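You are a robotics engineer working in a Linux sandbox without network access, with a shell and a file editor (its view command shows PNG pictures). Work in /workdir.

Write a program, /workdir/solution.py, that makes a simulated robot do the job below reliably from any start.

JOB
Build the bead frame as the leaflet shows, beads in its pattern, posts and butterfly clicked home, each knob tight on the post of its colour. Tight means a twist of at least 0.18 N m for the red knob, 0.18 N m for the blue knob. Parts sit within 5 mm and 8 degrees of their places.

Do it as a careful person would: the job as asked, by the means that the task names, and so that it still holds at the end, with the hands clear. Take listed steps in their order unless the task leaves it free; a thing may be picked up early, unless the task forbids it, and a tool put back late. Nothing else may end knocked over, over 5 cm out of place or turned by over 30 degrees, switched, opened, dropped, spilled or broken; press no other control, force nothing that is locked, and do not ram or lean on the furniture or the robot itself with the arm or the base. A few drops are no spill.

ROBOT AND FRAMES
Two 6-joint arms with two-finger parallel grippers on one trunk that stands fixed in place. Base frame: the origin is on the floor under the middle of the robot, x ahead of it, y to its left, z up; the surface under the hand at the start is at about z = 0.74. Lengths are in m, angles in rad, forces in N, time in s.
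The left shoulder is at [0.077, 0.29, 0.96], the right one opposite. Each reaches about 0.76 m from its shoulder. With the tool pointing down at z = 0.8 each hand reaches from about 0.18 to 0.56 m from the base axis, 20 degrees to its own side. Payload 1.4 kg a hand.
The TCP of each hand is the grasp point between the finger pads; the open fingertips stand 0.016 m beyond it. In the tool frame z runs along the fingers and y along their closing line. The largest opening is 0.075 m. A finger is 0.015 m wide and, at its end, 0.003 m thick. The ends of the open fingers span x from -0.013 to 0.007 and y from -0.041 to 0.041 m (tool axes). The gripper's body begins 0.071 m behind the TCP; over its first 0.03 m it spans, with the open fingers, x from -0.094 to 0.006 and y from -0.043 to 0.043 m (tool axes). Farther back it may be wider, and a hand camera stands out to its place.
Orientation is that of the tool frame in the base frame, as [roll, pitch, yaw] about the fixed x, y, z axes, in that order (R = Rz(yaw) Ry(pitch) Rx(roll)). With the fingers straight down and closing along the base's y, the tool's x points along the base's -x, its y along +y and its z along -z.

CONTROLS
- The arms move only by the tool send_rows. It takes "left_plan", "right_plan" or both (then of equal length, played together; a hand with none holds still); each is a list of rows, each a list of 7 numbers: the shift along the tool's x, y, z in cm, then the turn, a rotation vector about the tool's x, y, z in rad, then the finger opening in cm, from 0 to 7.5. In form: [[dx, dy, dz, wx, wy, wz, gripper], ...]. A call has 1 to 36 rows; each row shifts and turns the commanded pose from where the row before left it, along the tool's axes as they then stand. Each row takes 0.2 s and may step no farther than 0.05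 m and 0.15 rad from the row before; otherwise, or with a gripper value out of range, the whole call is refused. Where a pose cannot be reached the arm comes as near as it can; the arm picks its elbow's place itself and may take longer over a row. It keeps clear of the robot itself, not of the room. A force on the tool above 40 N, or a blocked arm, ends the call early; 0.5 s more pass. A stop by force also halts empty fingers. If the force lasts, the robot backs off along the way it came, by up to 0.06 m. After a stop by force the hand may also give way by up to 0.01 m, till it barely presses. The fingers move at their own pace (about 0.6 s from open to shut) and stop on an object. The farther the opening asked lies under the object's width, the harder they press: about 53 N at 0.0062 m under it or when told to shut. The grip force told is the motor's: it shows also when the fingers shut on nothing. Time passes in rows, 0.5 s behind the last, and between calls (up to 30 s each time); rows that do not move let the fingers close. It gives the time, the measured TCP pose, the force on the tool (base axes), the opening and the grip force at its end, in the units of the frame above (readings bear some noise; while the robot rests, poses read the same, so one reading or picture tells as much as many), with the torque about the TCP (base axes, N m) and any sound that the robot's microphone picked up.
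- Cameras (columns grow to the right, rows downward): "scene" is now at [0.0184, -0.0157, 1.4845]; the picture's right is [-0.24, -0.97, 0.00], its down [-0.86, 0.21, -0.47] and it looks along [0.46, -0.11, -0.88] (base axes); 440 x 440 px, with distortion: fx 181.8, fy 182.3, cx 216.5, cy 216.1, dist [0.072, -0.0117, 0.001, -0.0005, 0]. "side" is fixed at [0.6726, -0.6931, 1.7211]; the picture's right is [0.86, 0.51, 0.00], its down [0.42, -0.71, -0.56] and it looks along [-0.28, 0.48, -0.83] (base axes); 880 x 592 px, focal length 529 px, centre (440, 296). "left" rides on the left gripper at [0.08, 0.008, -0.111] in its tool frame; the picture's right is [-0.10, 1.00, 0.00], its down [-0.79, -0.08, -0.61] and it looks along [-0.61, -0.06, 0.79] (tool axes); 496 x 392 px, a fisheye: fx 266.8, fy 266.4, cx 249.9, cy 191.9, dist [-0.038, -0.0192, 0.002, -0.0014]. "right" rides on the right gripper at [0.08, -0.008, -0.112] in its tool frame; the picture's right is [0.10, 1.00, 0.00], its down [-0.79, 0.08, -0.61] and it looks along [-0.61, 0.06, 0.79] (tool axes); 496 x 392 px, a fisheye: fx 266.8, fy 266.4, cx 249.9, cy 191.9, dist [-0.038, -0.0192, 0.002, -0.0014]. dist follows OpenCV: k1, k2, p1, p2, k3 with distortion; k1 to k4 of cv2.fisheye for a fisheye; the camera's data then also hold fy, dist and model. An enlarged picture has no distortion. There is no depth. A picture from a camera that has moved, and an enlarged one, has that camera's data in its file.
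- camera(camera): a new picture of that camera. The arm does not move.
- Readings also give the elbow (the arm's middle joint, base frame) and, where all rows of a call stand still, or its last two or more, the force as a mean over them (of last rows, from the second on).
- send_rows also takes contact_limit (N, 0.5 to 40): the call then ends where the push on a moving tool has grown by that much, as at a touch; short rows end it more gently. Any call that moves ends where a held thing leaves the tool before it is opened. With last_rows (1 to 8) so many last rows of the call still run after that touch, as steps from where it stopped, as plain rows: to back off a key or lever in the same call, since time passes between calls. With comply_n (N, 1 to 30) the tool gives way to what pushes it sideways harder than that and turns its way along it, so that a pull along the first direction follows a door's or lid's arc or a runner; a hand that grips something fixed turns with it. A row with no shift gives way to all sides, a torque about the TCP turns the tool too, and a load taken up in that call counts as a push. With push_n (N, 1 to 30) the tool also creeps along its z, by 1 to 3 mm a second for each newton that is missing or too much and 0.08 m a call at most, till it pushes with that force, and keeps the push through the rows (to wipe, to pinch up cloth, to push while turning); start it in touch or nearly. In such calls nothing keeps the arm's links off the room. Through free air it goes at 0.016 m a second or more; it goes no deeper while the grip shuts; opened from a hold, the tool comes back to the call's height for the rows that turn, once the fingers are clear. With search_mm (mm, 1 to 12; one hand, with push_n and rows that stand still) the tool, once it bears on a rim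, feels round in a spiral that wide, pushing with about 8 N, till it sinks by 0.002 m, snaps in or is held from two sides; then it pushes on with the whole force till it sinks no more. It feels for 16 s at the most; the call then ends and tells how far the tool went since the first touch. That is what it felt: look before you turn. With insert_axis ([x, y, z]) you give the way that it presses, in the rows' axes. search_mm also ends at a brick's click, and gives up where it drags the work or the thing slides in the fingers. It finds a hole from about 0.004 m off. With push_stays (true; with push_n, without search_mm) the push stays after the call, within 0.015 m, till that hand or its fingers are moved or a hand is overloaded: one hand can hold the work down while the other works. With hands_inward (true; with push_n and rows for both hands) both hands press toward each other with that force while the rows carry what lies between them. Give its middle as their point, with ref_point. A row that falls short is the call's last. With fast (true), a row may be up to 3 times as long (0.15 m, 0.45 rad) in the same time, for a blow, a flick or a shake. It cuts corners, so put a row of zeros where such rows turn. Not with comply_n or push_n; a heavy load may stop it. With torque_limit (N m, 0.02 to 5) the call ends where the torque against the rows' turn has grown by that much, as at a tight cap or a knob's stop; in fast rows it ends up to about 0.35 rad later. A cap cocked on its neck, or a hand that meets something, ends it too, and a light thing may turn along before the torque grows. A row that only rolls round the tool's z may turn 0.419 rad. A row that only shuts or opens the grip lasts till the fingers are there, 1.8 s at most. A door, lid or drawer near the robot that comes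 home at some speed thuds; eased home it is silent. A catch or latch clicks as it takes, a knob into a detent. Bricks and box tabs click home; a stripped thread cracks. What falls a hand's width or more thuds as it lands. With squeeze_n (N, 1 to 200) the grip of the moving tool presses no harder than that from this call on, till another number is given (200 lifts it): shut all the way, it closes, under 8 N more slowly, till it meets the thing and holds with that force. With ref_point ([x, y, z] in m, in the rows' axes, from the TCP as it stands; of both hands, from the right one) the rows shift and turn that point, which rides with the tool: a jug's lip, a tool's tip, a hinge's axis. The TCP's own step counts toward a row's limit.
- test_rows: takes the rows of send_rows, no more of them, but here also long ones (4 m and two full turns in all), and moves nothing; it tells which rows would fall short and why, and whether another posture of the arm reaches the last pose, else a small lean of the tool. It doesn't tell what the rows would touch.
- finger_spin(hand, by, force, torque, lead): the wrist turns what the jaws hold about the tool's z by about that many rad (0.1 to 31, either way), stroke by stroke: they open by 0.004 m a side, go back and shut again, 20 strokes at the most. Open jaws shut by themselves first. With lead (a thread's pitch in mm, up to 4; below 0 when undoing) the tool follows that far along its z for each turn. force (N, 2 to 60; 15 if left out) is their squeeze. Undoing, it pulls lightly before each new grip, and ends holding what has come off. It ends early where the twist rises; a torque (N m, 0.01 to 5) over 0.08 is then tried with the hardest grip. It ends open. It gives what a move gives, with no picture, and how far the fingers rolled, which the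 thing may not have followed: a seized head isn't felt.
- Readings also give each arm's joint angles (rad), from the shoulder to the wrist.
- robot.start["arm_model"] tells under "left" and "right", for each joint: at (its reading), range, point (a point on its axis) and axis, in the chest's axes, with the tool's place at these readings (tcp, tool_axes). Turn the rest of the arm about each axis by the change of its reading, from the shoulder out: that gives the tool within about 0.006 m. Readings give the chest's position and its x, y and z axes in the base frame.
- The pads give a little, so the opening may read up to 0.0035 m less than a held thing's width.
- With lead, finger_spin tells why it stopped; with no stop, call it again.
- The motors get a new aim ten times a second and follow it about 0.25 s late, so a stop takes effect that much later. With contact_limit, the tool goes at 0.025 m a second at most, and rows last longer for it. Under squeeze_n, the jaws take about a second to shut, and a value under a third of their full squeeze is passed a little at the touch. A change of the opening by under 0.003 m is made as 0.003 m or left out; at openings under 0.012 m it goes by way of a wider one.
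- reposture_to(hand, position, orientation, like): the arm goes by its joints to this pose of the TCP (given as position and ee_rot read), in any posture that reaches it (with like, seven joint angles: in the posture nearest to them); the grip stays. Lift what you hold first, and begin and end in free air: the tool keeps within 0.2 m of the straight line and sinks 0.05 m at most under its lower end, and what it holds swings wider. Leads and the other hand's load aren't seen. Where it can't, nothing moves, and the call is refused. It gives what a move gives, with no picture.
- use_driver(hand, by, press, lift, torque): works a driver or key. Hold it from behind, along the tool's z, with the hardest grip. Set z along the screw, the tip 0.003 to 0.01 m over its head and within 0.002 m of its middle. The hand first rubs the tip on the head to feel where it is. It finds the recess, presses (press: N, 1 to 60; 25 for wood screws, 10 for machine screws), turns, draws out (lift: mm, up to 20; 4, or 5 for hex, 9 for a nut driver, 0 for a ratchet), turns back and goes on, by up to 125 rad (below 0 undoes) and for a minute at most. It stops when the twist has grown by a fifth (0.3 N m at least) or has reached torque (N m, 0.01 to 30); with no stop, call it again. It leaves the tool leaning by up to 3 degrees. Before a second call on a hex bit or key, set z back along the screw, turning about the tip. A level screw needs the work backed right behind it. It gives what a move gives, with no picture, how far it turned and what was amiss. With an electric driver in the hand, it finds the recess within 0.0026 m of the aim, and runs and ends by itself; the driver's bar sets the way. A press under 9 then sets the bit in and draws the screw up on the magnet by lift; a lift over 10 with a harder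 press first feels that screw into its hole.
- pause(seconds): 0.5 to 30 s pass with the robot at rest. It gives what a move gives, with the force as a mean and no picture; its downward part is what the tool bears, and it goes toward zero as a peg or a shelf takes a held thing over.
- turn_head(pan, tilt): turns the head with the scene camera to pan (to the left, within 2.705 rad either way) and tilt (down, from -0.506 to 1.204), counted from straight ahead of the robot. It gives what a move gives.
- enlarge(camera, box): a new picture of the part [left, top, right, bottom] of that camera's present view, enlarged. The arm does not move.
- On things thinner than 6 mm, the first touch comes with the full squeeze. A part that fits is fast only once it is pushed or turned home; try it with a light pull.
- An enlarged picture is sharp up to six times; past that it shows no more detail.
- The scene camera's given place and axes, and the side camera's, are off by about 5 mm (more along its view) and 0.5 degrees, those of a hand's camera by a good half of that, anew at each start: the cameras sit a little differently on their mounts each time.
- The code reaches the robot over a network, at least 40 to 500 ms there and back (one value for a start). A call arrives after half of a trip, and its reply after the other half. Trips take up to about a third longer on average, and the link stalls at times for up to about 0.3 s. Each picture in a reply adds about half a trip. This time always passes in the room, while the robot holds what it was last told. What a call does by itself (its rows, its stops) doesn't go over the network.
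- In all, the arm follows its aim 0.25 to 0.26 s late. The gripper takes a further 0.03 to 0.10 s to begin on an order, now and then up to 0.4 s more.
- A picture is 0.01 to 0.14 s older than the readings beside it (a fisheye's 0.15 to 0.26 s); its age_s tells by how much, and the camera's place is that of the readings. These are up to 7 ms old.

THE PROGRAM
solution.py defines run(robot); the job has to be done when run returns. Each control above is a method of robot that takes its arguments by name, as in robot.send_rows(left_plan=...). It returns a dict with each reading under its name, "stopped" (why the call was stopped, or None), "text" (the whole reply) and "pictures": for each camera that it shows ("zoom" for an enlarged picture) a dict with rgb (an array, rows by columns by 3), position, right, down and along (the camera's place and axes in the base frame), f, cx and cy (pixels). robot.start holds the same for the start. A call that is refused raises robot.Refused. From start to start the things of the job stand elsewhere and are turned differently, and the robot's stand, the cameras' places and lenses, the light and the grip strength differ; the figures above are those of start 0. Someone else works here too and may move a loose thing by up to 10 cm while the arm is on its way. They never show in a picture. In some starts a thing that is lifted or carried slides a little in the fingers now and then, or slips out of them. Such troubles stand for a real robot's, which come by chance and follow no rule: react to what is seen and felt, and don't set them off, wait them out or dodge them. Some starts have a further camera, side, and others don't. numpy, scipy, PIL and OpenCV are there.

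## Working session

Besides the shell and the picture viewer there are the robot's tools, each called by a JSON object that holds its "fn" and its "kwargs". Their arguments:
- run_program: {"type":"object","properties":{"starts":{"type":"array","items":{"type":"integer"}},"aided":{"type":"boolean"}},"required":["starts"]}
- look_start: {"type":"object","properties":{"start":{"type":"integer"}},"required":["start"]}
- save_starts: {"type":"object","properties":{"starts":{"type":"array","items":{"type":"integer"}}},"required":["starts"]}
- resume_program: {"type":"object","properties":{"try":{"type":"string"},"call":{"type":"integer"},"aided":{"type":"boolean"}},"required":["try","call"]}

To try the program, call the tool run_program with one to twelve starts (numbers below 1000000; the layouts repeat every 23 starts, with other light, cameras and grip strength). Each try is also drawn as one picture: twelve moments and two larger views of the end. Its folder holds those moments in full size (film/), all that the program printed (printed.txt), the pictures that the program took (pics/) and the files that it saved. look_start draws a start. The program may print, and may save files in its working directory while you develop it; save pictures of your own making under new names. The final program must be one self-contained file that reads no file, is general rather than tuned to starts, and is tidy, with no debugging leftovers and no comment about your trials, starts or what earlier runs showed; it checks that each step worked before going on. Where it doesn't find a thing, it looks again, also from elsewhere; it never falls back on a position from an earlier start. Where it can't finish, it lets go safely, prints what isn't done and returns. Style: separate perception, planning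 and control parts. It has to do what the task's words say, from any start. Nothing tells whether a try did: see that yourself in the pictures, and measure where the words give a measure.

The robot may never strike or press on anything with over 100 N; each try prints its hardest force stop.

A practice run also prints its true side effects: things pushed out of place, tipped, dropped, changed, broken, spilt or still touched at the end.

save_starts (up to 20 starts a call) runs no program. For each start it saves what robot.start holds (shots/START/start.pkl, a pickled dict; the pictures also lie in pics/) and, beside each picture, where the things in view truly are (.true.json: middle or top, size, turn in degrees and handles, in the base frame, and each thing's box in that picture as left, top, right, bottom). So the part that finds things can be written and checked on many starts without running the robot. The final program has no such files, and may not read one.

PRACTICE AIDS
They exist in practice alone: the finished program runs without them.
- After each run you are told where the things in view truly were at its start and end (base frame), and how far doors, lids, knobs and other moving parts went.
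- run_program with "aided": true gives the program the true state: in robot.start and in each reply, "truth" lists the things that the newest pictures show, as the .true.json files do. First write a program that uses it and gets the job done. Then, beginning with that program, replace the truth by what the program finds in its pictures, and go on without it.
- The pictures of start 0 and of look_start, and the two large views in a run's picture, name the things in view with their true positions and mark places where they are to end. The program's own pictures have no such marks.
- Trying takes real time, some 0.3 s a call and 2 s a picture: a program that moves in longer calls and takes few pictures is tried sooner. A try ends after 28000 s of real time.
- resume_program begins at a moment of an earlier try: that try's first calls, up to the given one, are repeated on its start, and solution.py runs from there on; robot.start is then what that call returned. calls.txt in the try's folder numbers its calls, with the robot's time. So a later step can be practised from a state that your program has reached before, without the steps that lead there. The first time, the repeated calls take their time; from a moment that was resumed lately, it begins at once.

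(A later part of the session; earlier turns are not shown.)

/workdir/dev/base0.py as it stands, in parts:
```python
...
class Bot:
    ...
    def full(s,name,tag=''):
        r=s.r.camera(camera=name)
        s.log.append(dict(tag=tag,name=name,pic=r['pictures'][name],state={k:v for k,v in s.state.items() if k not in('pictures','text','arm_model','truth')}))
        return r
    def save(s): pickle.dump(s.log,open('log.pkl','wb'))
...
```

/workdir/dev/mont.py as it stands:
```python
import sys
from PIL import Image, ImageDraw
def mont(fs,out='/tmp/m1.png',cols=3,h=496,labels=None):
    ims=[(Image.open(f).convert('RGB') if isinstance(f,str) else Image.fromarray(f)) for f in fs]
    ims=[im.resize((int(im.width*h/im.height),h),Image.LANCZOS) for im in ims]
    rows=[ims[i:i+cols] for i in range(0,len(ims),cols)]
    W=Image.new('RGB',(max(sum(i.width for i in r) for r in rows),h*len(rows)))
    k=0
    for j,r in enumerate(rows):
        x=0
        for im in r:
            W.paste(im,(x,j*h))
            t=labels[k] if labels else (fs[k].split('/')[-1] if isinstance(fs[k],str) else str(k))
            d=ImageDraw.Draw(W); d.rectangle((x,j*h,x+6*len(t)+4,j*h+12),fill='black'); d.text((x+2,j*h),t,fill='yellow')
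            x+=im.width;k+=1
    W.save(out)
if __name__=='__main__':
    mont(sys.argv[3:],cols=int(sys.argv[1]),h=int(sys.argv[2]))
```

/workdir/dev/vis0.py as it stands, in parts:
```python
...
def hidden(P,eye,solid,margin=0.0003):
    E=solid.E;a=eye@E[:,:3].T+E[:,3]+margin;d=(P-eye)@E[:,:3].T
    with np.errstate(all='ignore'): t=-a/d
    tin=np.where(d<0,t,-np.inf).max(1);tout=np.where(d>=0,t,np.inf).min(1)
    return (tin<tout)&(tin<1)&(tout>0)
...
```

```bash
mkdir -p /workdir/src; cd /workdir
cat > src/a_geometry.py <<'EOF'
"""Builds the bead frame with a two-armed robot.

The file has these parts: geometry, the shapes of the parts, the model of the robot,
perception, planning, control, and the job itself.
"""
import itertools

import cv2
import numpy as np
from scipy.optimize import least_squares
from scipy.spatial import ConvexHull
from scipy.spatial.transform import Rotation

# ======================================================================================
# Geometry. A pose is a 4 x 4 matrix; lengths are in metres and angles in radians.
# ======================================================================================

TABLE = 0.74
X, Y, Z = np.eye(3)
DEG = np.pi / 180


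def frame(position=(0, 0, 0), axes=np.eye(3)):
    pose = np.eye(4)
    pose[:3, :3] = axes
    pose[:3, 3] = position
    return pose


def shift(x=0.0, y=0.0, z=0.0):
    return frame((x, y, z))


def turn(vector):
    return frame(axes=cv2.Rodrigues(np.asarray(vector, float))[0])


def flat(x, y, yaw, z=TABLE):
    """An upright pose."""
    return shift(x, y, z) @ turn(Z * yaw)


def inverse(pose):
    return frame(-pose[:3, :3].T @ pose[:3, 3], pose[:3, :3].T)


def apply(pose, points):
    return points @ np.swapaxes(pose[..., :3, :3], -1, -2) + (
        pose[:3, 3] if pose.ndim == 2 else pose[..., None, :3, 3])


def rotation_vector(axes):
    return Rotation.from_matrix(axes).as_rotvec()


def nudged(pose, step):
    """The pose shifted by step[:3] and turned about its origin by step[3:], in outer axes."""
    return frame(pose[:3, 3] + step[:3], turn(step[3:])[:3, :3] @ pose[:3, :3])


def difference(pose, origin):
    """The step that nudges origin to pose."""
    return np.r_[pose[:3, 3] - origin[:3, 3], rotation_vector(pose[:3, :3] @ origin[:3, :3].T)]


def gap(a, b):
    """The distance and the angle between two poses."""
    step = difference(a, b)
    return np.linalg.norm(step[:3]), np.linalg.norm(step[3:])


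def between(a, b, count):
    """Evenly spaced poses after a, ending at b."""
    step = difference(b, a)
    return np.array([nudged(a, step * (i + 1) / count) for i in range(count)])


def unit(vector):
    return vector / np.linalg.norm(vector, axis=-1, keepdims=True)


def heading(pose):
    return np.arctan2(pose[1, 0], pose[0, 0])


def lean(pose):
    return np.arccos(np.clip(pose[2, 2], -1, 1))


FACETS = unit(np.array([d for d in itertools.product((1, 0, -1), repeat=3) if d > (0, 0, 0)], float))


class Solid:
    """A convex body: exact corners for outlines, and 26 bounding planes for distances and rays."""

    def __init__(self, corners, colour=None):
        self.corners = np.asarray(corners, float)
        self.colour = colour
        reach = self.corners @ FACETS.T
        self.low, self.high = reach.min(0), reach.max(0)
        self.bounds = np.array(list(itertools.product(*zip(self.corners.min(0), self.corners.max(0)))))

    def distance(self, points):
        reach = points @ FACETS.T
        return np.maximum(reach - self.high, self.low - reach).max(-1)

    def hides(self, eye, points, grow):
        start, run = FACETS @ eye, (points - eye) @ FACETS.T + 1e-12
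        a, b = (self.low - grow - start) / run, (self.high + grow - start) / run
        enter, leave = np.minimum(a, b).max(1), np.maximum(a, b).min(1)
        return (enter < leave) & (enter < 1) & (leave > 0)


def block(centre, size, colour=None, rounding=0.0):
    signs = np.array(list(itertools.product((-1, 1), repeat=3)))
    bulge = rounding * FACETS[(FACETS >= 0).all(1)] if rounding else np.zeros((1, 3))
    return Solid(np.vstack([centre + s * (np.array(size) / 2 - rounding + bulge) for s in signs]), colour)


def turned(profile, colour=None, centre=(0, 0, 0), sides=40):
    """A body of revolution about z; the profile lists (radius, height)."""
    angles = np.arange(sides) * 2 * np.pi / sides
    rings = [np.c_[r * np.cos(angles), r * np.sin(angles), np.full(sides, z)] for r, z in profile]
    return Solid(np.vstack(rings) + centre, colour)


def skin(solids, spacing):
    """Points on the surface of the solids, about one for each cell of the given size."""
    points = [solid.corners for solid in solids]
    for solid in solids:
        for triangle in solid.corners[ConvexHull(solid.corners).simplices]:
            n = int(1.5 * np.linalg.norm(triangle - np.roll(triangle, 1, 0), axis=1).max() / spacing) + 1
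            i, j = np.triu_indices(n + 1)
            points.append(np.c_[i, j - i, n - j] / n @ triangle)
    points = np.vstack(points)
    return points[np.unique(np.round(points / spacing), axis=0, return_index=True)[1]]
EOF
cat > dev/mosaic.py <<'EOF'
import sys;sys.path.insert(0,'/workdir/src');sys.path.insert(0,'/workdir/dev')
from a_geometry import *
import pickle
from mont import mont
def campose(p): return frame(p['position'],Rotation.from_matrix(np.c_[p['right'],p['down'],p['along']]).as_matrix())
def stitch(pics,pose,f,size,c):
    W,H=size;out=np.zeros((H,W,3),np.float32);best=np.zeros((H,W),np.float32)
    K=np.array([[f,0,c[0]],[0,f,c[1]],[0,0,1]])
    for p in pics:
        Kp=np.array([[p['f'],0,p['cx']-.5],[0,p['f'],p['cy']-.5],[0,0,1]])
        Hm=K@pose[:3,:3].T@campose(p)[:3,:3]@np.linalg.inv(Kp)
        h,w=p['rgb'].shape[:2];yy,xx=np.mgrid[:h,:w];wt=np.minimum(np.minimum(xx,w-1-xx),np.minimum(yy,h-1-yy)).astype(np.float32)
        a=cv2.warpPerspective(p['rgb'].astype(np.float32),Hm,(W,H));b=cv2.warpPerspective(wt,Hm,(W,H))
        k=b>best;out[k]=a[k];best[k]=b[k]
    return out.astype(np.uint8)
if __name__=='__main__':
    ims=[]
    for s in map(int,sys.argv[1:]):
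        L=pickle.load(open(f'/workdir/runs/011_start{s}/log.pkl','rb'));pics=[e['pic'] for e in L if e['tag']=='survey']
        print([(round(p['f']),p['rgb'].shape[0]) for p in pics],pics[0]['position'])
        pose=frame(pics[0]['position'],np.c_[-Y,-X,-Z]);f=600
        ims.append(stitch(pics,pose,f,(1400,720),(550,760)))
    mont(ims,cols=2,h=400)
EOF
export OMP_NUM_THREADS=1 OPENBLAS_NUM_THREADS=1; python3 dev/mosaic.py 23 36 40 41 43 45
```

```text
[(507, 440), (594, 440), (666, 440), (564, 440), (711, 440), (801, 440), (883, 440), (777, 440)] [ 0.0248 -0.0108  1.4898]
[(505, 440), (598, 440), (669, 440), (572, 440), (712, 440), (808, 440), (898, 440), (776, 440)] [ 0.0248 -0.0106  1.4898]
[(505, 440), (597, 440), (673, 440), (567, 440), (709, 440), (811, 440), (886, 440), (774, 440)] [ 0.0248 -0.0107  1.4898]
[(506, 440), (597, 440), (667, 440), (573, 440), (718, 440), (807, 440), (884, 440), (773, 440)] [ 0.0248 -0.0107  1.4897]
[(503, 440), (601, 440), (673, 440), (570, 440), (712, 440), (815, 440), (890, 440), (776, 440)] [ 0.0248 -0.0107  1.4899]
[(505, 440), (601, 440), (675, 440), (568, 440), (719, 440), (814, 440), (895, 440), (782, 440)] [ 0.0248 -0.0109  1.4899]
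```

View /tmp/m1.png

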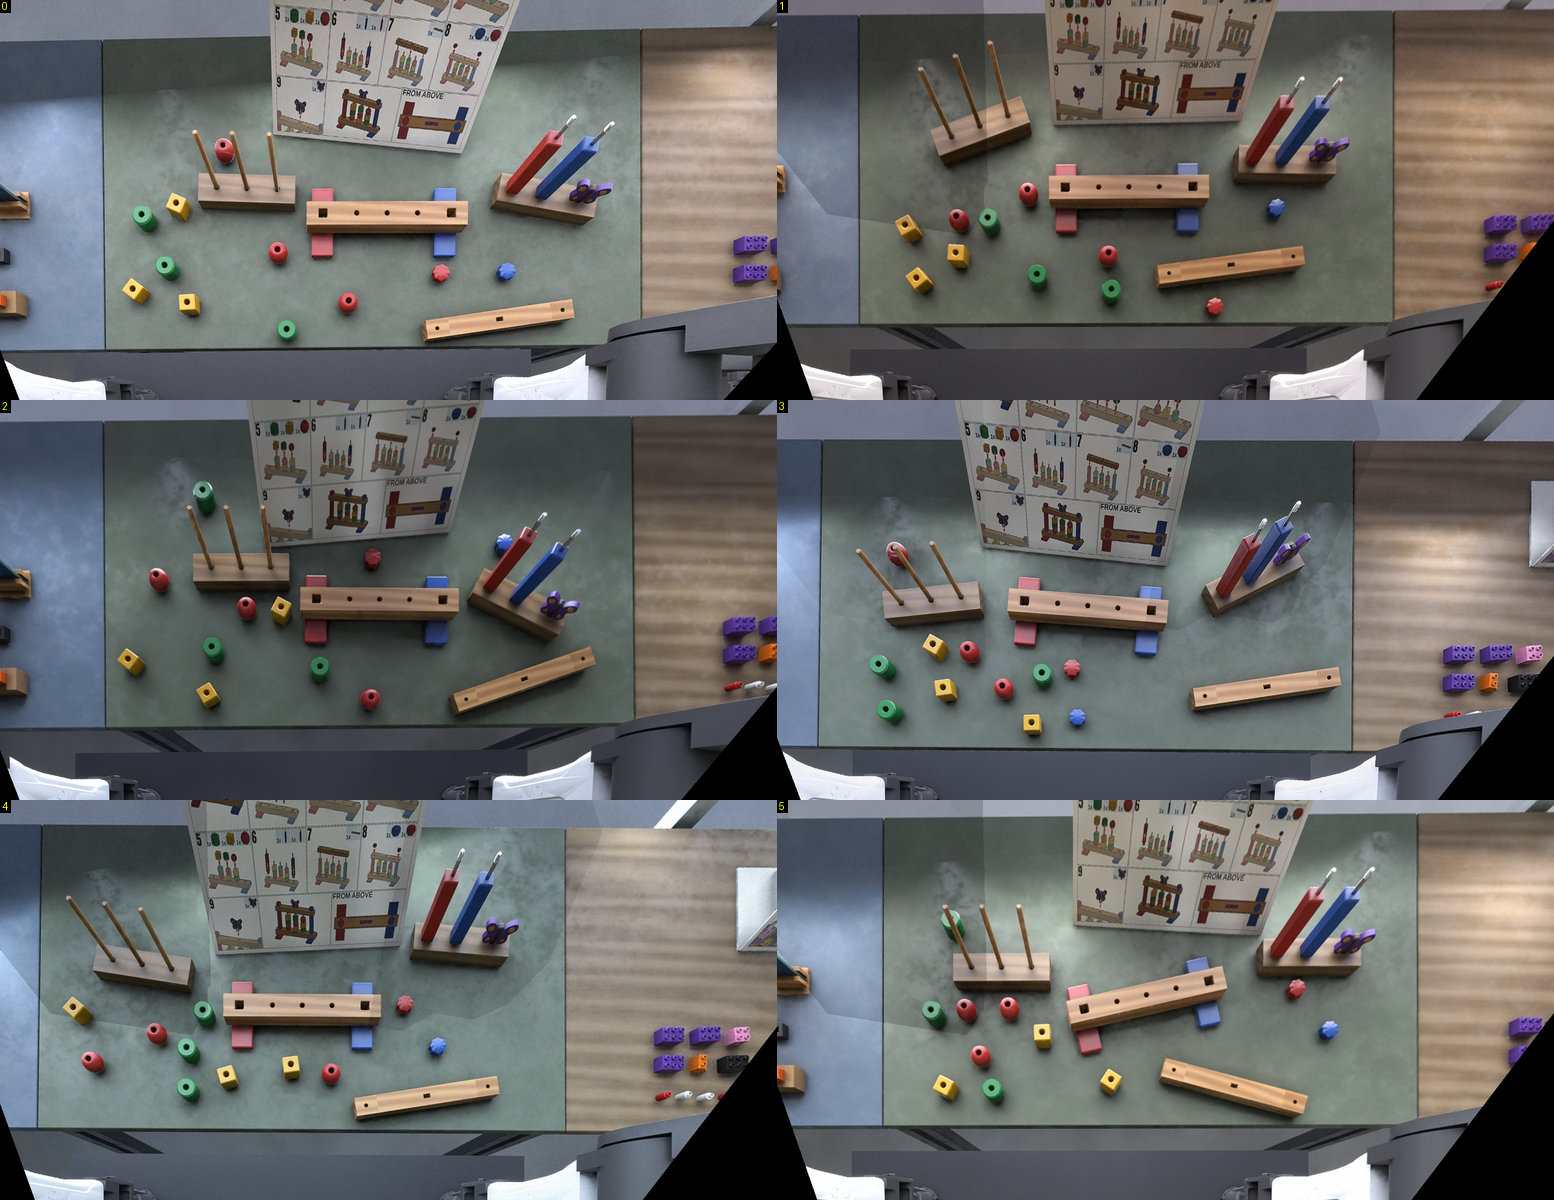

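```bash
cd /workdir; export OMP_NUM_THREADS=1 OPENBLAS_NUM_THREADS=1; cat > dev/t2.py <<'EOF'
from mosaic import *
from PIL import Image
L=pickle.load(open(f'/workdir/runs/011_start23/log.pkl','rb'));pics=[e['pic'] for e in L if e['tag']=='leaf']
print([round(p['f']) for p in pics])
pose=frame(pics[0]['position'],np.c_[-Y,[-np.sin(.7),0,-np.cos(.7)],[np.cos(.7),0,-np.sin(.7)]])
im=stitch(pics,pose,1500,(1100,800),(350,400));Image.fromarray(im).save('/tmp/leaf.png')
side=L[-1]['pics'].get('side')
S=pickle.load(open('/workdir/shots/0/start.pkl','rb'))['pictures']['side']
mont([im,np.ascontiguousarray(S['rgb'][230:540,480:760])],cols=2,h=800)
EOF
python3 dev/t2.py
```

```text
[1174, 1011, 1282, 1112, 1263, 1101, 1054, 881]
```

View /tmp/m1.png

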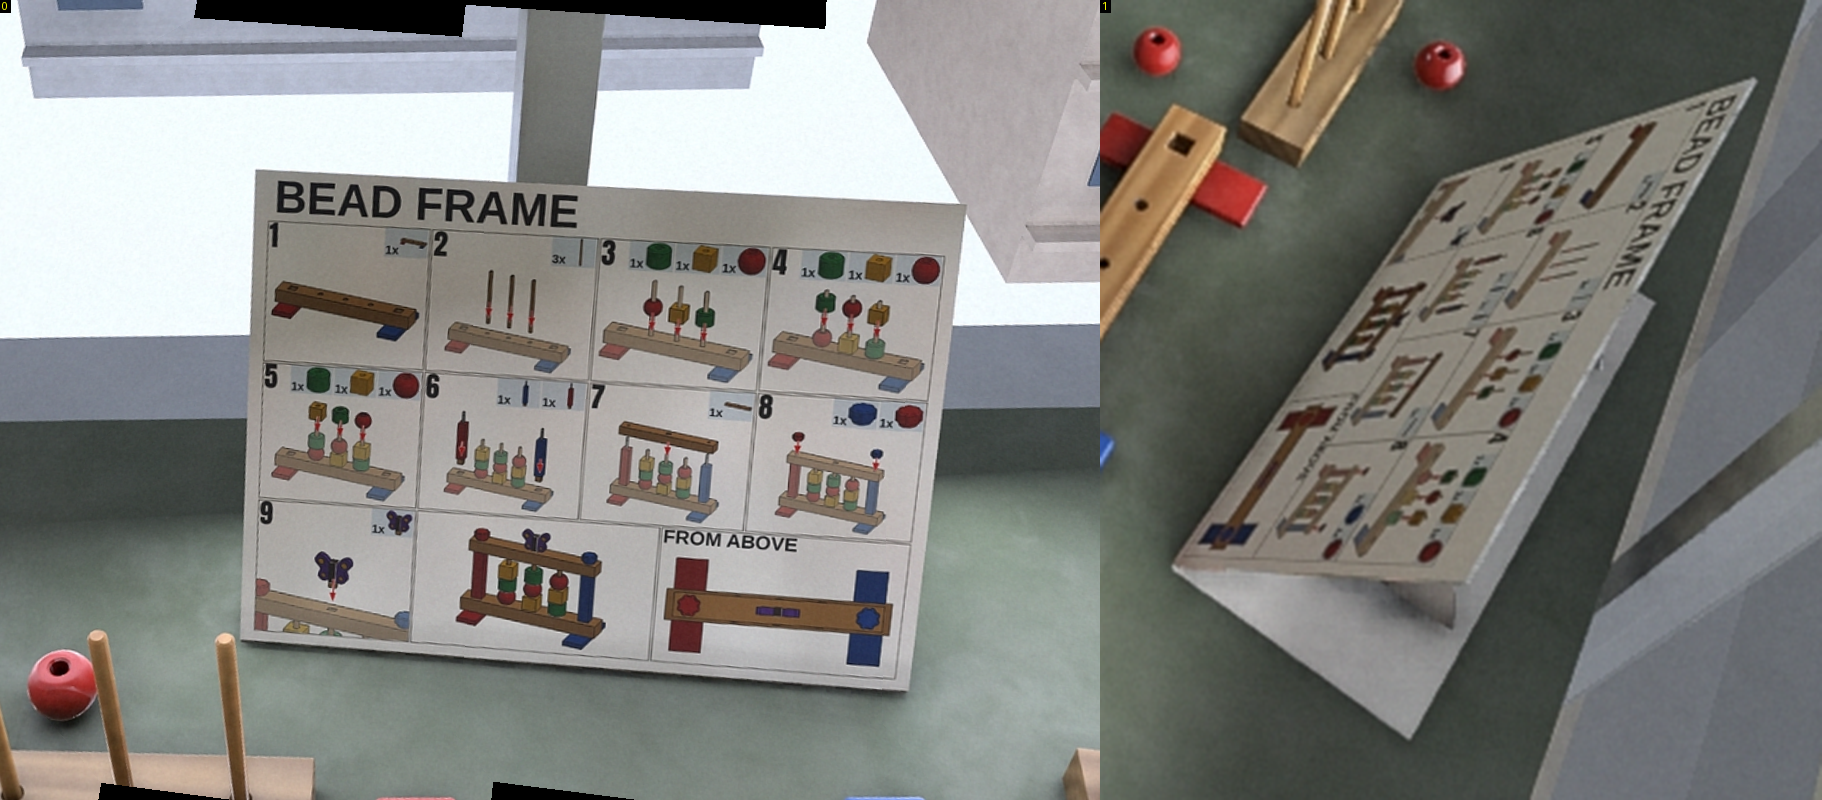

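```bash
cd /workdir; export OMP_NUM_THREADS=1 OPENBLAS_NUM_THREADS=1; cat >> dev/t2.py <<'EOF'
np.set_printoptions(precision=4,suppress=True)
U=np.array([(256,170),(966,205),(907,690),(241,639)],float)
S2=np.array([(1755,78),(1468,585),(1173,568),(1441,180)],float);S2=(S2-[1100,0])*310/800+[480,230]
def sheet(x):
    return flat(x[0],x[1],x[2],x[6])@turn(Y*x[3])
def corners(x): return apply(sheet(x),np.array([[0,x[4]/2,x[5]],[0,-x[4]/2,x[5]],[0,-x[4]/2,0],[0,x[4]/2,0]]))
def f(x):
    Q=apply(inverse(pose),corners(x));Q2=apply(inverse(campose(S)),corners(x))
    return np.r_[(Q[:,:2]/Q[:,2:]*1500+[350,400]-U).ravel(),(Q2[:,:2]/Q2[:,2:]*S['f']+[S['cx'],S['cy']]-S2-x[7:9]).ravel(),(x[6]-0.745)*1000,x[7:9]/5]
s=least_squares(f,[.65,-.15,0,.4,.42,.3,.745,0,0]);print(s.x,np.degrees(s.x[2:4]),s.fun.round(1))
H=cv2.getPerspectiveTransform(U.astype(np.float32),np.float32([[0,0],[1260,0],[1260,891],[0,891]]))
r=cv2.warpPerspective(im,H,(1260,891),flags=cv2.INTER_CUBIC);r=np.clip(r*1.6,0,255).astype(np.uint8)
for x in range(0,1260,60): cv2.line(r,(x,0),(x,6),(255,0,0));cv2.putText(r,str(x//3),(x,18),0,.4,(255,0,0))
for y in range(0,891,60): cv2.line(r,(0,y),(6,y),(255,0,0));cv2.putText(r,str(y//3),(6,y+4),0,.4,(255,0,0))
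Image.fromarray(r).save('/tmp/m1.png')
# foot corner
d=campose(S)[:3,:3]@np.r_[((np.array([1410,740])-[1100,0])*310/800+[480,230]-s.x[7:9]*-1-[S['cx'],S['cy']])/S['f'],1];P=S['position']+d*(0.745-S['position'][2])/d[2]
print(apply(inverse(flat(*s.x[:3])),P))
EOF
python3 dev/t2.py
```

```text
[1174, 1011, 1282, 1112, 1263, 1101, 1054, 881]
[ 0.6475 -0.1495 -0.0998  0.5235  0.4227  0.3014  0.7452  1.1917 -2.4719] [-5.7205 29.9929] [ 1.6 -1.1  0.   1.4 -0.   0.2 -1.5 -0.3 -1.5 -1.6  2.  -0.1  0.7  1.7
 -1.2 -0.1  0.2  0.2 -0.5]
[ 0.1884 -0.2137  0.005 ]
```

View /tmp/m1.png

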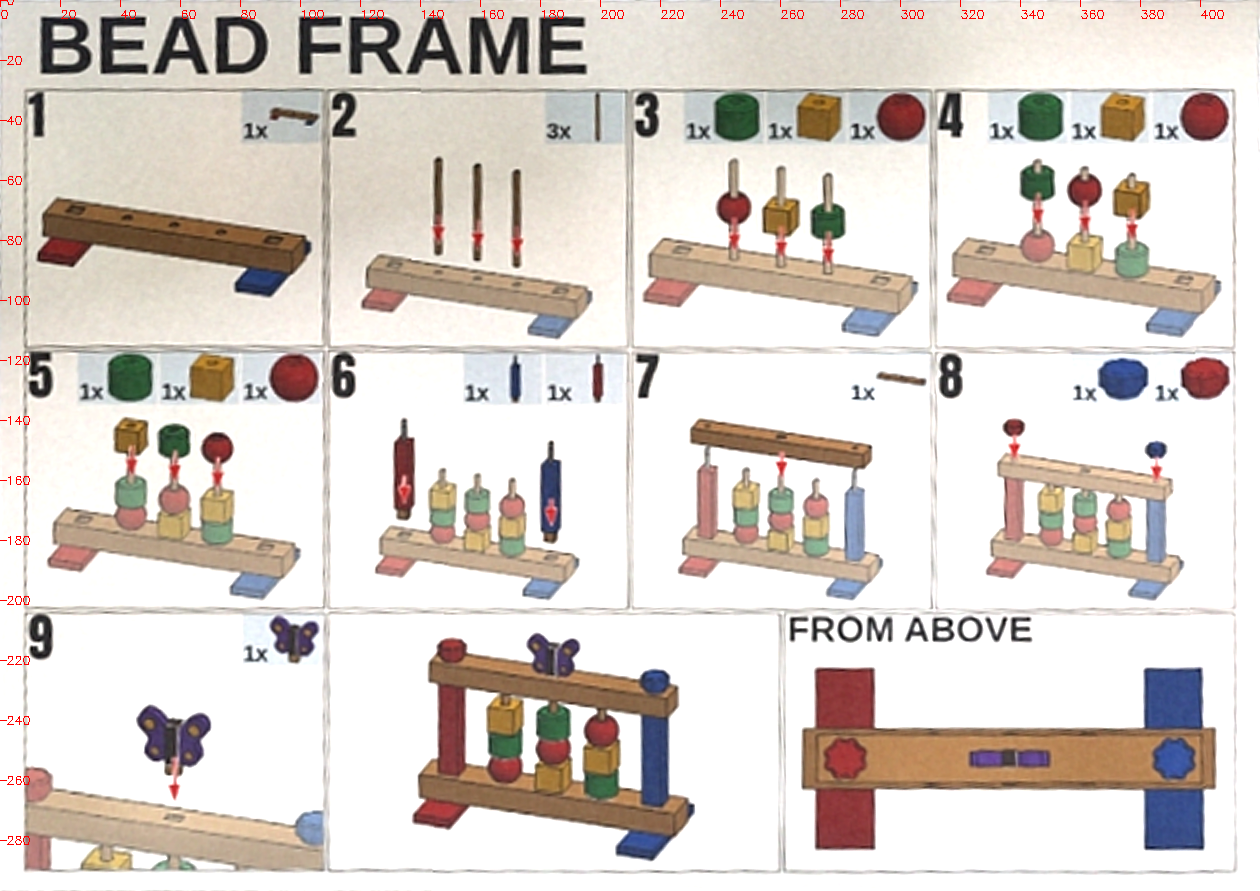

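```bash
cd /workdir; export OMP_NUM_THREADS=1 OPENBLAS_NUM_THREADS=1
cat > dev/t3.py <<'EOF'
from mosaic import *
import json,glob
np.set_printoptions(precision=3,suppress=True,linewidth=200)
for s in (36,41,43):
    L=pickle.load(open(f'/workdir/runs/011_start{s}/log.pkl','rb'));pics=[e['pic'] for e in L if e['tag']=='survey']
    pose=frame(pics[0]['position'],np.c_[-Y,-X,-Z])
    ims=[stitch([p],pose,600,(1400,720),(550,760)).astype(float) for p in pics]
    for i,j in((1,2),(2,3),(2,6),(3,7),(6,7),(0,4)):
        k=(ims[i].min(2)>20)&(ims[j].min(2)>20)&(ims[i].max(2)<240)
        print(s,i,j,np.median(ims[i][k]/ims[j][k],0))
    st=L[-1]['pics']
    for n,b in(('scene',np.s_[300:,100:340]),('left',np.s_[270:380,150:350]),('right',np.s_[270:380,150:350])):
        p=st[n]['rgb'][b].reshape(-1,3).astype(float);p=p[(p.min(1)>25)&(p.max(1)<230)];print(n,len(p),np.median(p/p.mean(1,keepdims=True),0),p.mean())
ims=[]
for s in(36,41,43):
    st=pickle.load(open(f'/workdir/runs/011_start{s}/log.pkl','rb'))[-1]['pics'];ims+=[st[n]['rgb'] for n in('scene','left','right')]
mont(ims,cols=3,h=330)
EOF
python3 dev/t3.py
```

```text
36 1 2 [1. 1. 1.]
36 2 3 [1. 1. 1.]
36 2 6 [1. 1. 1.]
36 3 7 [1.223 1.222 1.216]
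36 6 7 [1.222 1.224 1.229]
36 0 4 [1. 1. 1.]
scene 33166 [1.    0.976 1.028] 57.201491487266075
left 16339 [0.981 0.991 1.018] 72.7907460676908
right 15325 [0.964 1.004 1.032] 76.03362697117998
41 1 2 [1. 1. 1.]
41 2 3 [1. 1. 1.]
41 2 6 [1. 1. 1.]
41 3 7 [1.059 1.057 1.056]
41 6 7 [1.064 1.063 1.065]
41 0 4 [1. 1. 1.]
scene 33420 [0.919 0.973 1.112] 85.48373229603033
left 18638 [0.949 0.992 1.056] 83.82127910720034
right 18879 [0.931 0.988 1.081] 79.9947560781821
43 1 2 [1. 1. 1.]
43 2 3 [1. 1. 1.]
43 2 6 [1. 1. 1.]
43 3 7 [1.228 1.22  1.22 ]
43 6 7 [1.229 1.224 1.227]
43 0 4 [1.028 1.029 1.03 ]
scene 33261 [0.894 0.989 1.12 ] 69.93046911798604
left 18360 [0.907 0.996 1.097] 94.23943355119826
right 13663 [0.965 1.    1.037] 86.31515772524335
```

View /tmp/m1.png

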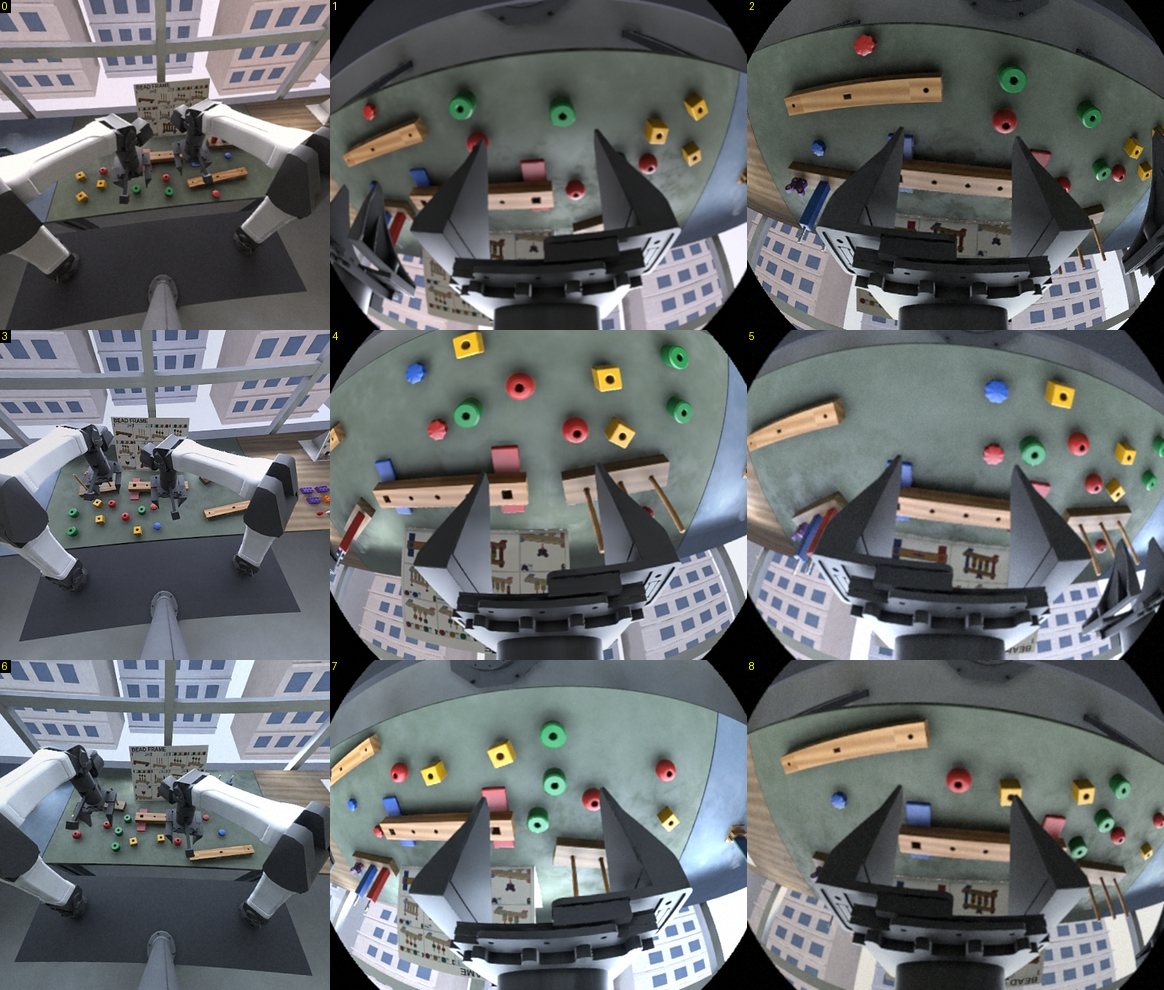

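View /tmp/m1.png

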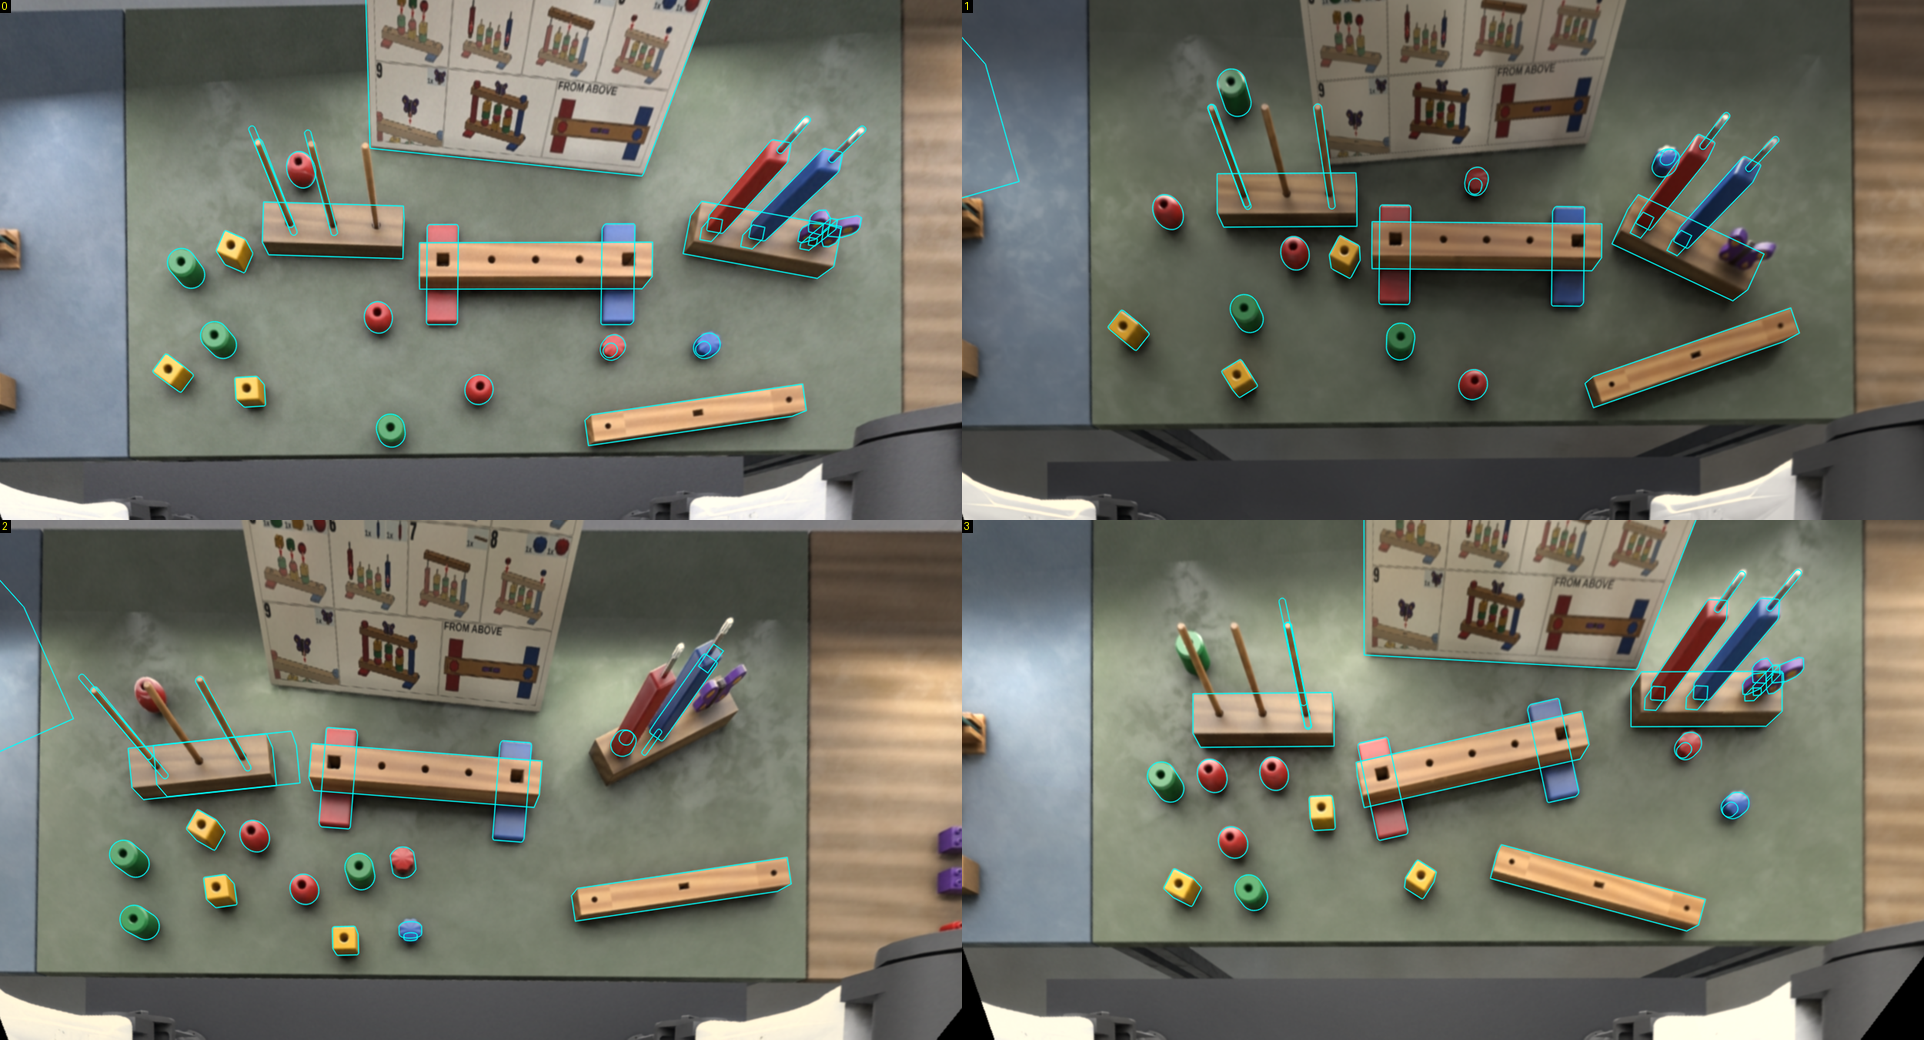

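```bash
cd /workdir; python3 - <<'EOF'
import re
s=open('src/e_survey.py').read()
s=s.replace('''def guesses_on_table(view, kind, known, table):
    """Poses on the table at which the kind's colour fills its footprint and ends around it."""
    shape, guesses = SHAPES[kind], []
    colour = shape.solids[0].colour
    evidence = view.tint(colour).copy()
''','''def guesses_on_table(view, kind, rests, known, table):
    """Poses on the table at which the kind's colour fills its footprint and ends around it."""
    shape, guesses = SHAPES[kind], []
    colour = shape.solids[0].colour
    covered = np.max([view.tint(other) for other in TINTS if other != colour], axis=0)
    evidence = np.maximum(view.tint(colour), 0.3 * covered)
''')
s=s.replace("    for rest in shape.rests:\n        corners = apply(rest","    for rest in rests:\n        corners = apply(rest")
a=s.index('def overlaps');b=s.index('# Marks that every leaflet')
s=s[:a]+'''def overlaps(thing, others):
    points = apply(thing.pose, thing.shape.skin)
    return any(solid.distance(apply(inverse(pose), points)).min() < -0.007 for pose, solid in bodies_of(others))


def find_kind(view, kind, count, known, table, fallen=False, least=0.5):
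    """Up to count things of this kind in the view, other than the known ones; with fallen, in any rest."""
    shape, others, rated = SHAPES[kind], bodies_of(known), []
    rests = [rest for rest in shape.rests if fallen or lean(rest) == 0]
    guesses = [(pose, known) for pose in guesses_on_table(view, kind, rests, known, table)]
    if kind in STAND_DEPTH:
        guesses += [(pose, [thing for thing in known if thing.kind != "stand"]) for pose in guesses_in_stands(view, kind, known)]
    for pose, apart in guesses:
        fit = fit_outline([view], shape.solids, pose, lying_doubt(pose, shape, 0.005, 0.3), others, 4.0)
        thing = Thing(kind, fit.pose)
        if fit.support > 0.3 and not overlaps(thing, apart):
            thing.merit = rating(view, thing, others, fit) + 0.05 * (lean(pose) == 0)
            rated.append(thing)
    found = []
    for thing in sorted(rated, key=lambda thing: -thing.merit):
        if thing.merit > least and len(found) < count and not overlaps(thing, found) and all(
                np.linalg.norm(thing.centre - other.centre) > 0.012 for other in found):
            found.append(thing)
    return found


def find_kit(view, known, table, fallen=False):
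    """The known things, and as many of the kit's other parts as the view shows."""
    things = list(known)
    for least in (0.35, 0.5):
        for kind, count in KIT.items():
            things = [thing for thing in things if thing in known or thing.kind != kind or thing.merit > 0.8]
            missing = count - sum(thing.kind == kind for thing in things)
            if missing:
                things += find_kind(view, kind, missing, things, table, fallen, least if kind == "stand" else 0.5)
    return things


'''+s[b:]
s=s.replace('''    depth = {"rod": 0.024, "butterfly": PEG}.get(kind, TENON)
''','').replace('STAND_TOP - depth)','STAND_TOP - STAND_DEPTH[kind])')
s=s.replace('''        match = cv2.matchTemplate(sheet_picture(view, blurred, pose, 0.006, 0.6), template, cv2.TM_CCOEFF_NORMED)[0]
''','''        strip = sheet_picture(view, blurred, pose, 0.006, 0.6)
        strip[:, ::2] += 0.03                                   # so that blank stretches match nothing
        match = cv2.matchTemplate(strip, template, cv2.TM_CCOEFF_NORMED)[0]
''')
open('src/e_survey.py','w').write(s)
s=open('src/b_parts.py').read()
s=s.replace('STAND_TOP = 0.030\n','STAND_TOP = 0.030\nSTAND_DEPTH = {"rod": 0.024, "red post": TENON, "blue post": TENON, "butterfly": PEG}\n')
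s=s.replace('''self.pose, self.seat = kind, SHAPES[kind], pose, None
''','''self.pose, self.seat = kind, SHAPES[kind], pose, None
        self.merit = 1.0
''')
open('src/b_parts.py','w').write(s)
EOF
./build.sh -n; cat > dev/t4.py <<'EOF'
from off import *
ims=[];stats={}
for s in map(int,sys.argv[1:]):
    sv,lv,full,wb=load(s);t0=time.time()
    top=top_view(sv);table=find_table(top)
    axes=LOOKING_DOWN@turn(X*50*DEG)[:3,:3]
    lf=stitch(lv,axes,1000,(700,350),(1200,650))
    pose,m=find_leaflet(lf);pat,pose=read_pattern(lf,pose)
    known=find_kit(top,[Thing('leaflet',pose)],table);out=''
    for kind,n in KIT.items():
        f=[t for t in known if t.kind==kind]
        out+=f' {kind[:5]}:'+','.join(f'{t.merit*100:.0f}'+('' if lean(t.pose)<.2 else 'L') for t in f)+'?'*(n-len(f))
    print(s,table.ravel().round(2)[[0,1,3]],pose[:2,3].round(2),round(heading(pose)/DEG),round(m,2),pat and ' '.join(''.join(k[0] for k in l) for l in pat),round(read_pattern.margin[0],2),out,round(time.time()-t0))
    if '?' in out or not pat: ims.append(draw(top,known)[150:,100:1350])
    pickle.dump(([(t.kind,t.pose) for t in known],table,pat),open(f'/tmp/scene{s%23}.pkl','wb'))
    for t in known[1:]:
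        for sol in t.shape.solids:
            if not sol.colour: continue
            bl=np.random.default_rng(0).dirichlet(np.full(8,.6),300)@sol.bounds;P=apply(t.pose,bl[sol.distance(bl)<-0.002])
            P=P[~hidden(top.eye,P,[b for b in bodies_of(known) if b[1] is not sol or b[0] is not t.pose],0.002)]
            if len(P)>5:
                x,y=chroma(sample(top.rgb,top.pixels(P)));stats.setdefault((t.kind,sol.colour),[]).append(np.c_[(np.degrees(np.arctan2(y,x))+40)%360-40,np.hypot(x,y)])
for k,v in stats.items():
    v=np.vstack(v);print(k,np.percentile(v[:,0],[2,10,50,90,98]).round(),np.percentile(v[:,1],[2,10,50,90,98]).round(2))
if ims: mont(ims[:6],cols=2,h=450)
EOF
cd dev; python3 t4.py 23 36 37 38 39 40 41 42 43 44 45
```

```text
23 [ 0.19 -0.76  0.44] [ 0.64 -0.15] -6 0.58 bcd dbc cdb 1.97  base:95 rail:99 stand:89,92 red p:98 blue :99 butte:57 rod:77,55? cube:98,97,95 drum:100,100,90 ball:105,105,105 red k:90 blue :78 7
36 [ 0.24 -0.7   0.49] [ 0.69 -0.15] 1 0.61 bcd dbc cdb 1.91  base:92 rail:101 stand:84,61 red p:91 blue :95 butte:52 rod:61?? cube:105,102,102 drum:98,95,85 ball:105,102,102 red k:73 blue :77 7
37 [ 0.24 -0.7   0.49] [ 0.69 -0.04] -8 0.61 bcd dbc cdb 1.69  base:94 rail:103 stand:88,65 red p:97 blue :92 butte:? rod:83,57,52 cube:85,80,80 drum:95,92,85 ball:105,105,98 red k:80 blue :82 7
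38 [ 0.23 -0.65  0.56] [ 0.67 -0.14] 11 0.61 bcd dbc cdb 1.94  base:89 rail:99 stand:69,69 red p:98 blue :97 butte:? rod:74,59? cube:102,98,95 drum:100,100,92 ball:105,105,105 red k:92 blue :91 7
39 [ 0.24 -0.72  0.5 ] [ 0.65 -0.2 ] 0 0.6 bcd dbc cdb 1.86  base:98 rail:103 stand:86,81 red p:98 blue :89 butte:61 rod:98,84,65 cube:105,100,98 drum:98,95,85 ball:105,105,105 red k:78 blue :75 8
40 [ 0.23 -0.75  0.44] [ 0.66 -0.13] 5 0.6 bcd dbc cdb 1.86  base:97 rail:73 stand:83,65 red p:93 blue :97 butte:? rod:72,63? cube:105,98,98 drum:88,82,80 ball:105,102,98 red k:85 blue :57 8
41 [ 0.19 -0.62  0.58] [0.61 0.01] -5 0.57 bcd dbc cdb 1.29  base:93 rail:101 stand:89,77 red p:95 blue :92 butte:? rod:71,51? cube:105,98,95 drum:100,98,82 ball:105,102? red k:80 blue :68 8
42 [ 0.23 -0.65  0.54] [ 0.68 -0.1 ] -3 0.62 bcd dbc cdb 1.86  base:96 rail:100 stand:81,84 red p:98 blue :100 butte:? rod:77,52,50 cube:105,100,95 drum:102,98,90 ball:105,105,105 red k:63 blue :84 7
43 [ 0.22 -0.59  0.59] [ 0.64 -0.01] 3 0.62 bcd dbc cdb 1.43  base:93 rail:102 stand:91? red p:95 blue :95 butte:? rod:79,72? cube:105,102,94 drum:92,88,85 ball:102,100,98 red k:90 blue :85 7
44 [ 0.24 -0.74  0.46] [ 0.69 -0.14] -5 0.63 bcd dbc cdb 1.43  base:87 rail:105 stand:81,71 red p:96 blue :97 butte:? rod:97,55,53 cube:105,102? drum:100,100,98 ball:105,102,100 red k:68 blue :82 7
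45 [ 0.23 -0.76  0.44] [ 0.67 -0.2 ] -3 0.61 bcd dbc cdb 1.71  base:88 rail:104 stand:75,69 red p:90 blue :89 butte:53 rod:72,57? cube:95,85,82 drum:90,88,71 ball:105,105,102 red k:78 blue :75 7
('base', 'wood') [24. 25. 27. 29. 31.] [0.12 0.13 0.14 0.22 0.28]
('base', 'red') [-3. -1.  1.  2.  3.] [0.15 0.16 0.21 0.3  0.37]
('base', 'blue') [223. 224. 226. 228. 230.] [0.09 0.11 0.15 0.21 0.25]
('rail', 'wood') [25. 27. 29. 32. 33.] [0.14 0.15 0.17 0.2  0.22]
('stand', 'wood') [20. 26. 29. 32. 35.] [0.06 0.08 0.1  0.15 0.23]
('red post', 'red') [-0.  2.  4.  5.  6.] [0.25 0.37 0.49 0.53 0.55]
('blue post', 'blue') [215. 217. 220. 226. 231.] [0.13 0.2  0.27 0.3  0.31]
('cube', 'yellow') [32. 36. 40. 43. 46.] [0.16 0.2  0.3  0.42 0.47]
('drum', 'green') [122. 126. 131. 135. 138.] [0.09 0.11 0.2  0.3  0.44]
('ball', 'red') [-1.  0.  2.  4.  7.] [0.2  0.27 0.41 0.51 0.65]
('red knob', 'red') [-1. -1.  1.  2.  3.] [0.18 0.22 0.32 0.41 0.45]
('butterfly', 'purple') [-33.  -0. 266. 293. 314.] [0.09 0.11 0.16 0.22 0.31]
('rod', 'wood') [28. 29. 31. 33. 34.] [0.16 0.21 0.24 0.26 0.28]
('blue knob', 'blue') [218. 220. 222. 225. 227.] [0.12 0.15 0.24 0.3  0.31]
```

```bash
cd /workdir; sed -i 's/"wood": (28, 12, 0.045, 0.25), "yellow": (44, 11, 0.19, 2)/"wood": (27, 10, 0.045, 0.33), "yellow": (45, 10.5, 0.16, 2)/; s/"purple": (275, 25, 0.06, 2)/"purple": (282, 34, 0.06, 2)/' src/d_vision.py; ./build.sh -n; cd dev; cat > t5.py <<'EOF'
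from off import *
ims=[];lab=[]
for s in list(range(1,13))+[36,41,45]:
    sv,lv,full,wb=load(s)
    lf=stitch(lv,LOOKING_DOWN@turn(X*50*DEG)[:3,:3],1000,(700,350),(1200,650))
    pose,m=find_leaflet(lf);pat,pose=read_pattern(lf,pose)
    t=f"{s} {m:.2f} {pat and ' '.join(''.join(k[0] for k in l) for l in pat)} {read_pattern.margin[0]:.2f}";print(t,pose[:3,3],round(heading(pose)/DEG))
    sh=read_pattern.margin[1];sh=np.clip(sh*200/np.percentile(sh,80),0,255).astype(np.uint8)
    for u,v in LEAFLET_BEADS.reshape(-1,2): sh[int(round(v)),int(round(u))]=255
    ims.append(sh);lab.append(t)
mont(ims,cols=4,h=297,labels=lab)
EOF
python3 t5.py
```

```text
1 0.62 None 0.29 [ 0.6864 -0.0386  0.7437] -1
2 0.55 bcd dbc cdb 1.00 [ 0.6269 -0.2618  0.7468] 1
3 0.63 bcd dbc cdb 1.49 [ 0.653  -0.0688  0.7474] -2
4 0.65 bcd dbc cdb 0.80 [ 0.6615 -0.1628  0.7478] 8
5 0.62 bcd dbc cdb 0.49 [ 0.6774 -0.153   0.7443] -4
6 0.62 bcd dbc cdb 0.63 [ 0.6414 -0.0192  0.753 ] -4
7 0.61 bcd dbc cdb 1.69 [ 0.6178 -0.0765  0.7496] 9
8 0.53 bcd dbc cdb 0.97 [ 0.5733 -0.3374  0.745 ] 0
9 0.66 bcd dbc cdb 1.54 [ 0.6394 -0.1995  0.7483] 4
10 0.61 bcd dbc cdb 0.63 [ 0.6352 -0.1955  0.7474] -2
11 0.62 bcd dbc cdb 1.03 [0.6803 0.0121 0.741 ] -7
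12 0.57 bcd dbc cdb 1.17 [ 0.6474 -0.276   0.7543] 3
36 0.61 bcd dbc cdb 1.91 [ 0.6908 -0.1538  0.7461] 1
41 0.57 bcd dbc cdb 1.29 [0.6148 0.0107 0.7477] -5
45 0.61 bcd dbc cdb 1.71 [ 0.6714 -0.1966  0.7485] -3/workdir/dev/sol.py:909: RuntimeWarning: Mean of empty slice.
  paper = around[around.sum(1) > np.percentile(around.sum(1), 80)].mean(0) + 1
numpy/_core/_methods.py:136: RuntimeWarning: invalid value encountered in divide
  ret = um.true_divide(
```

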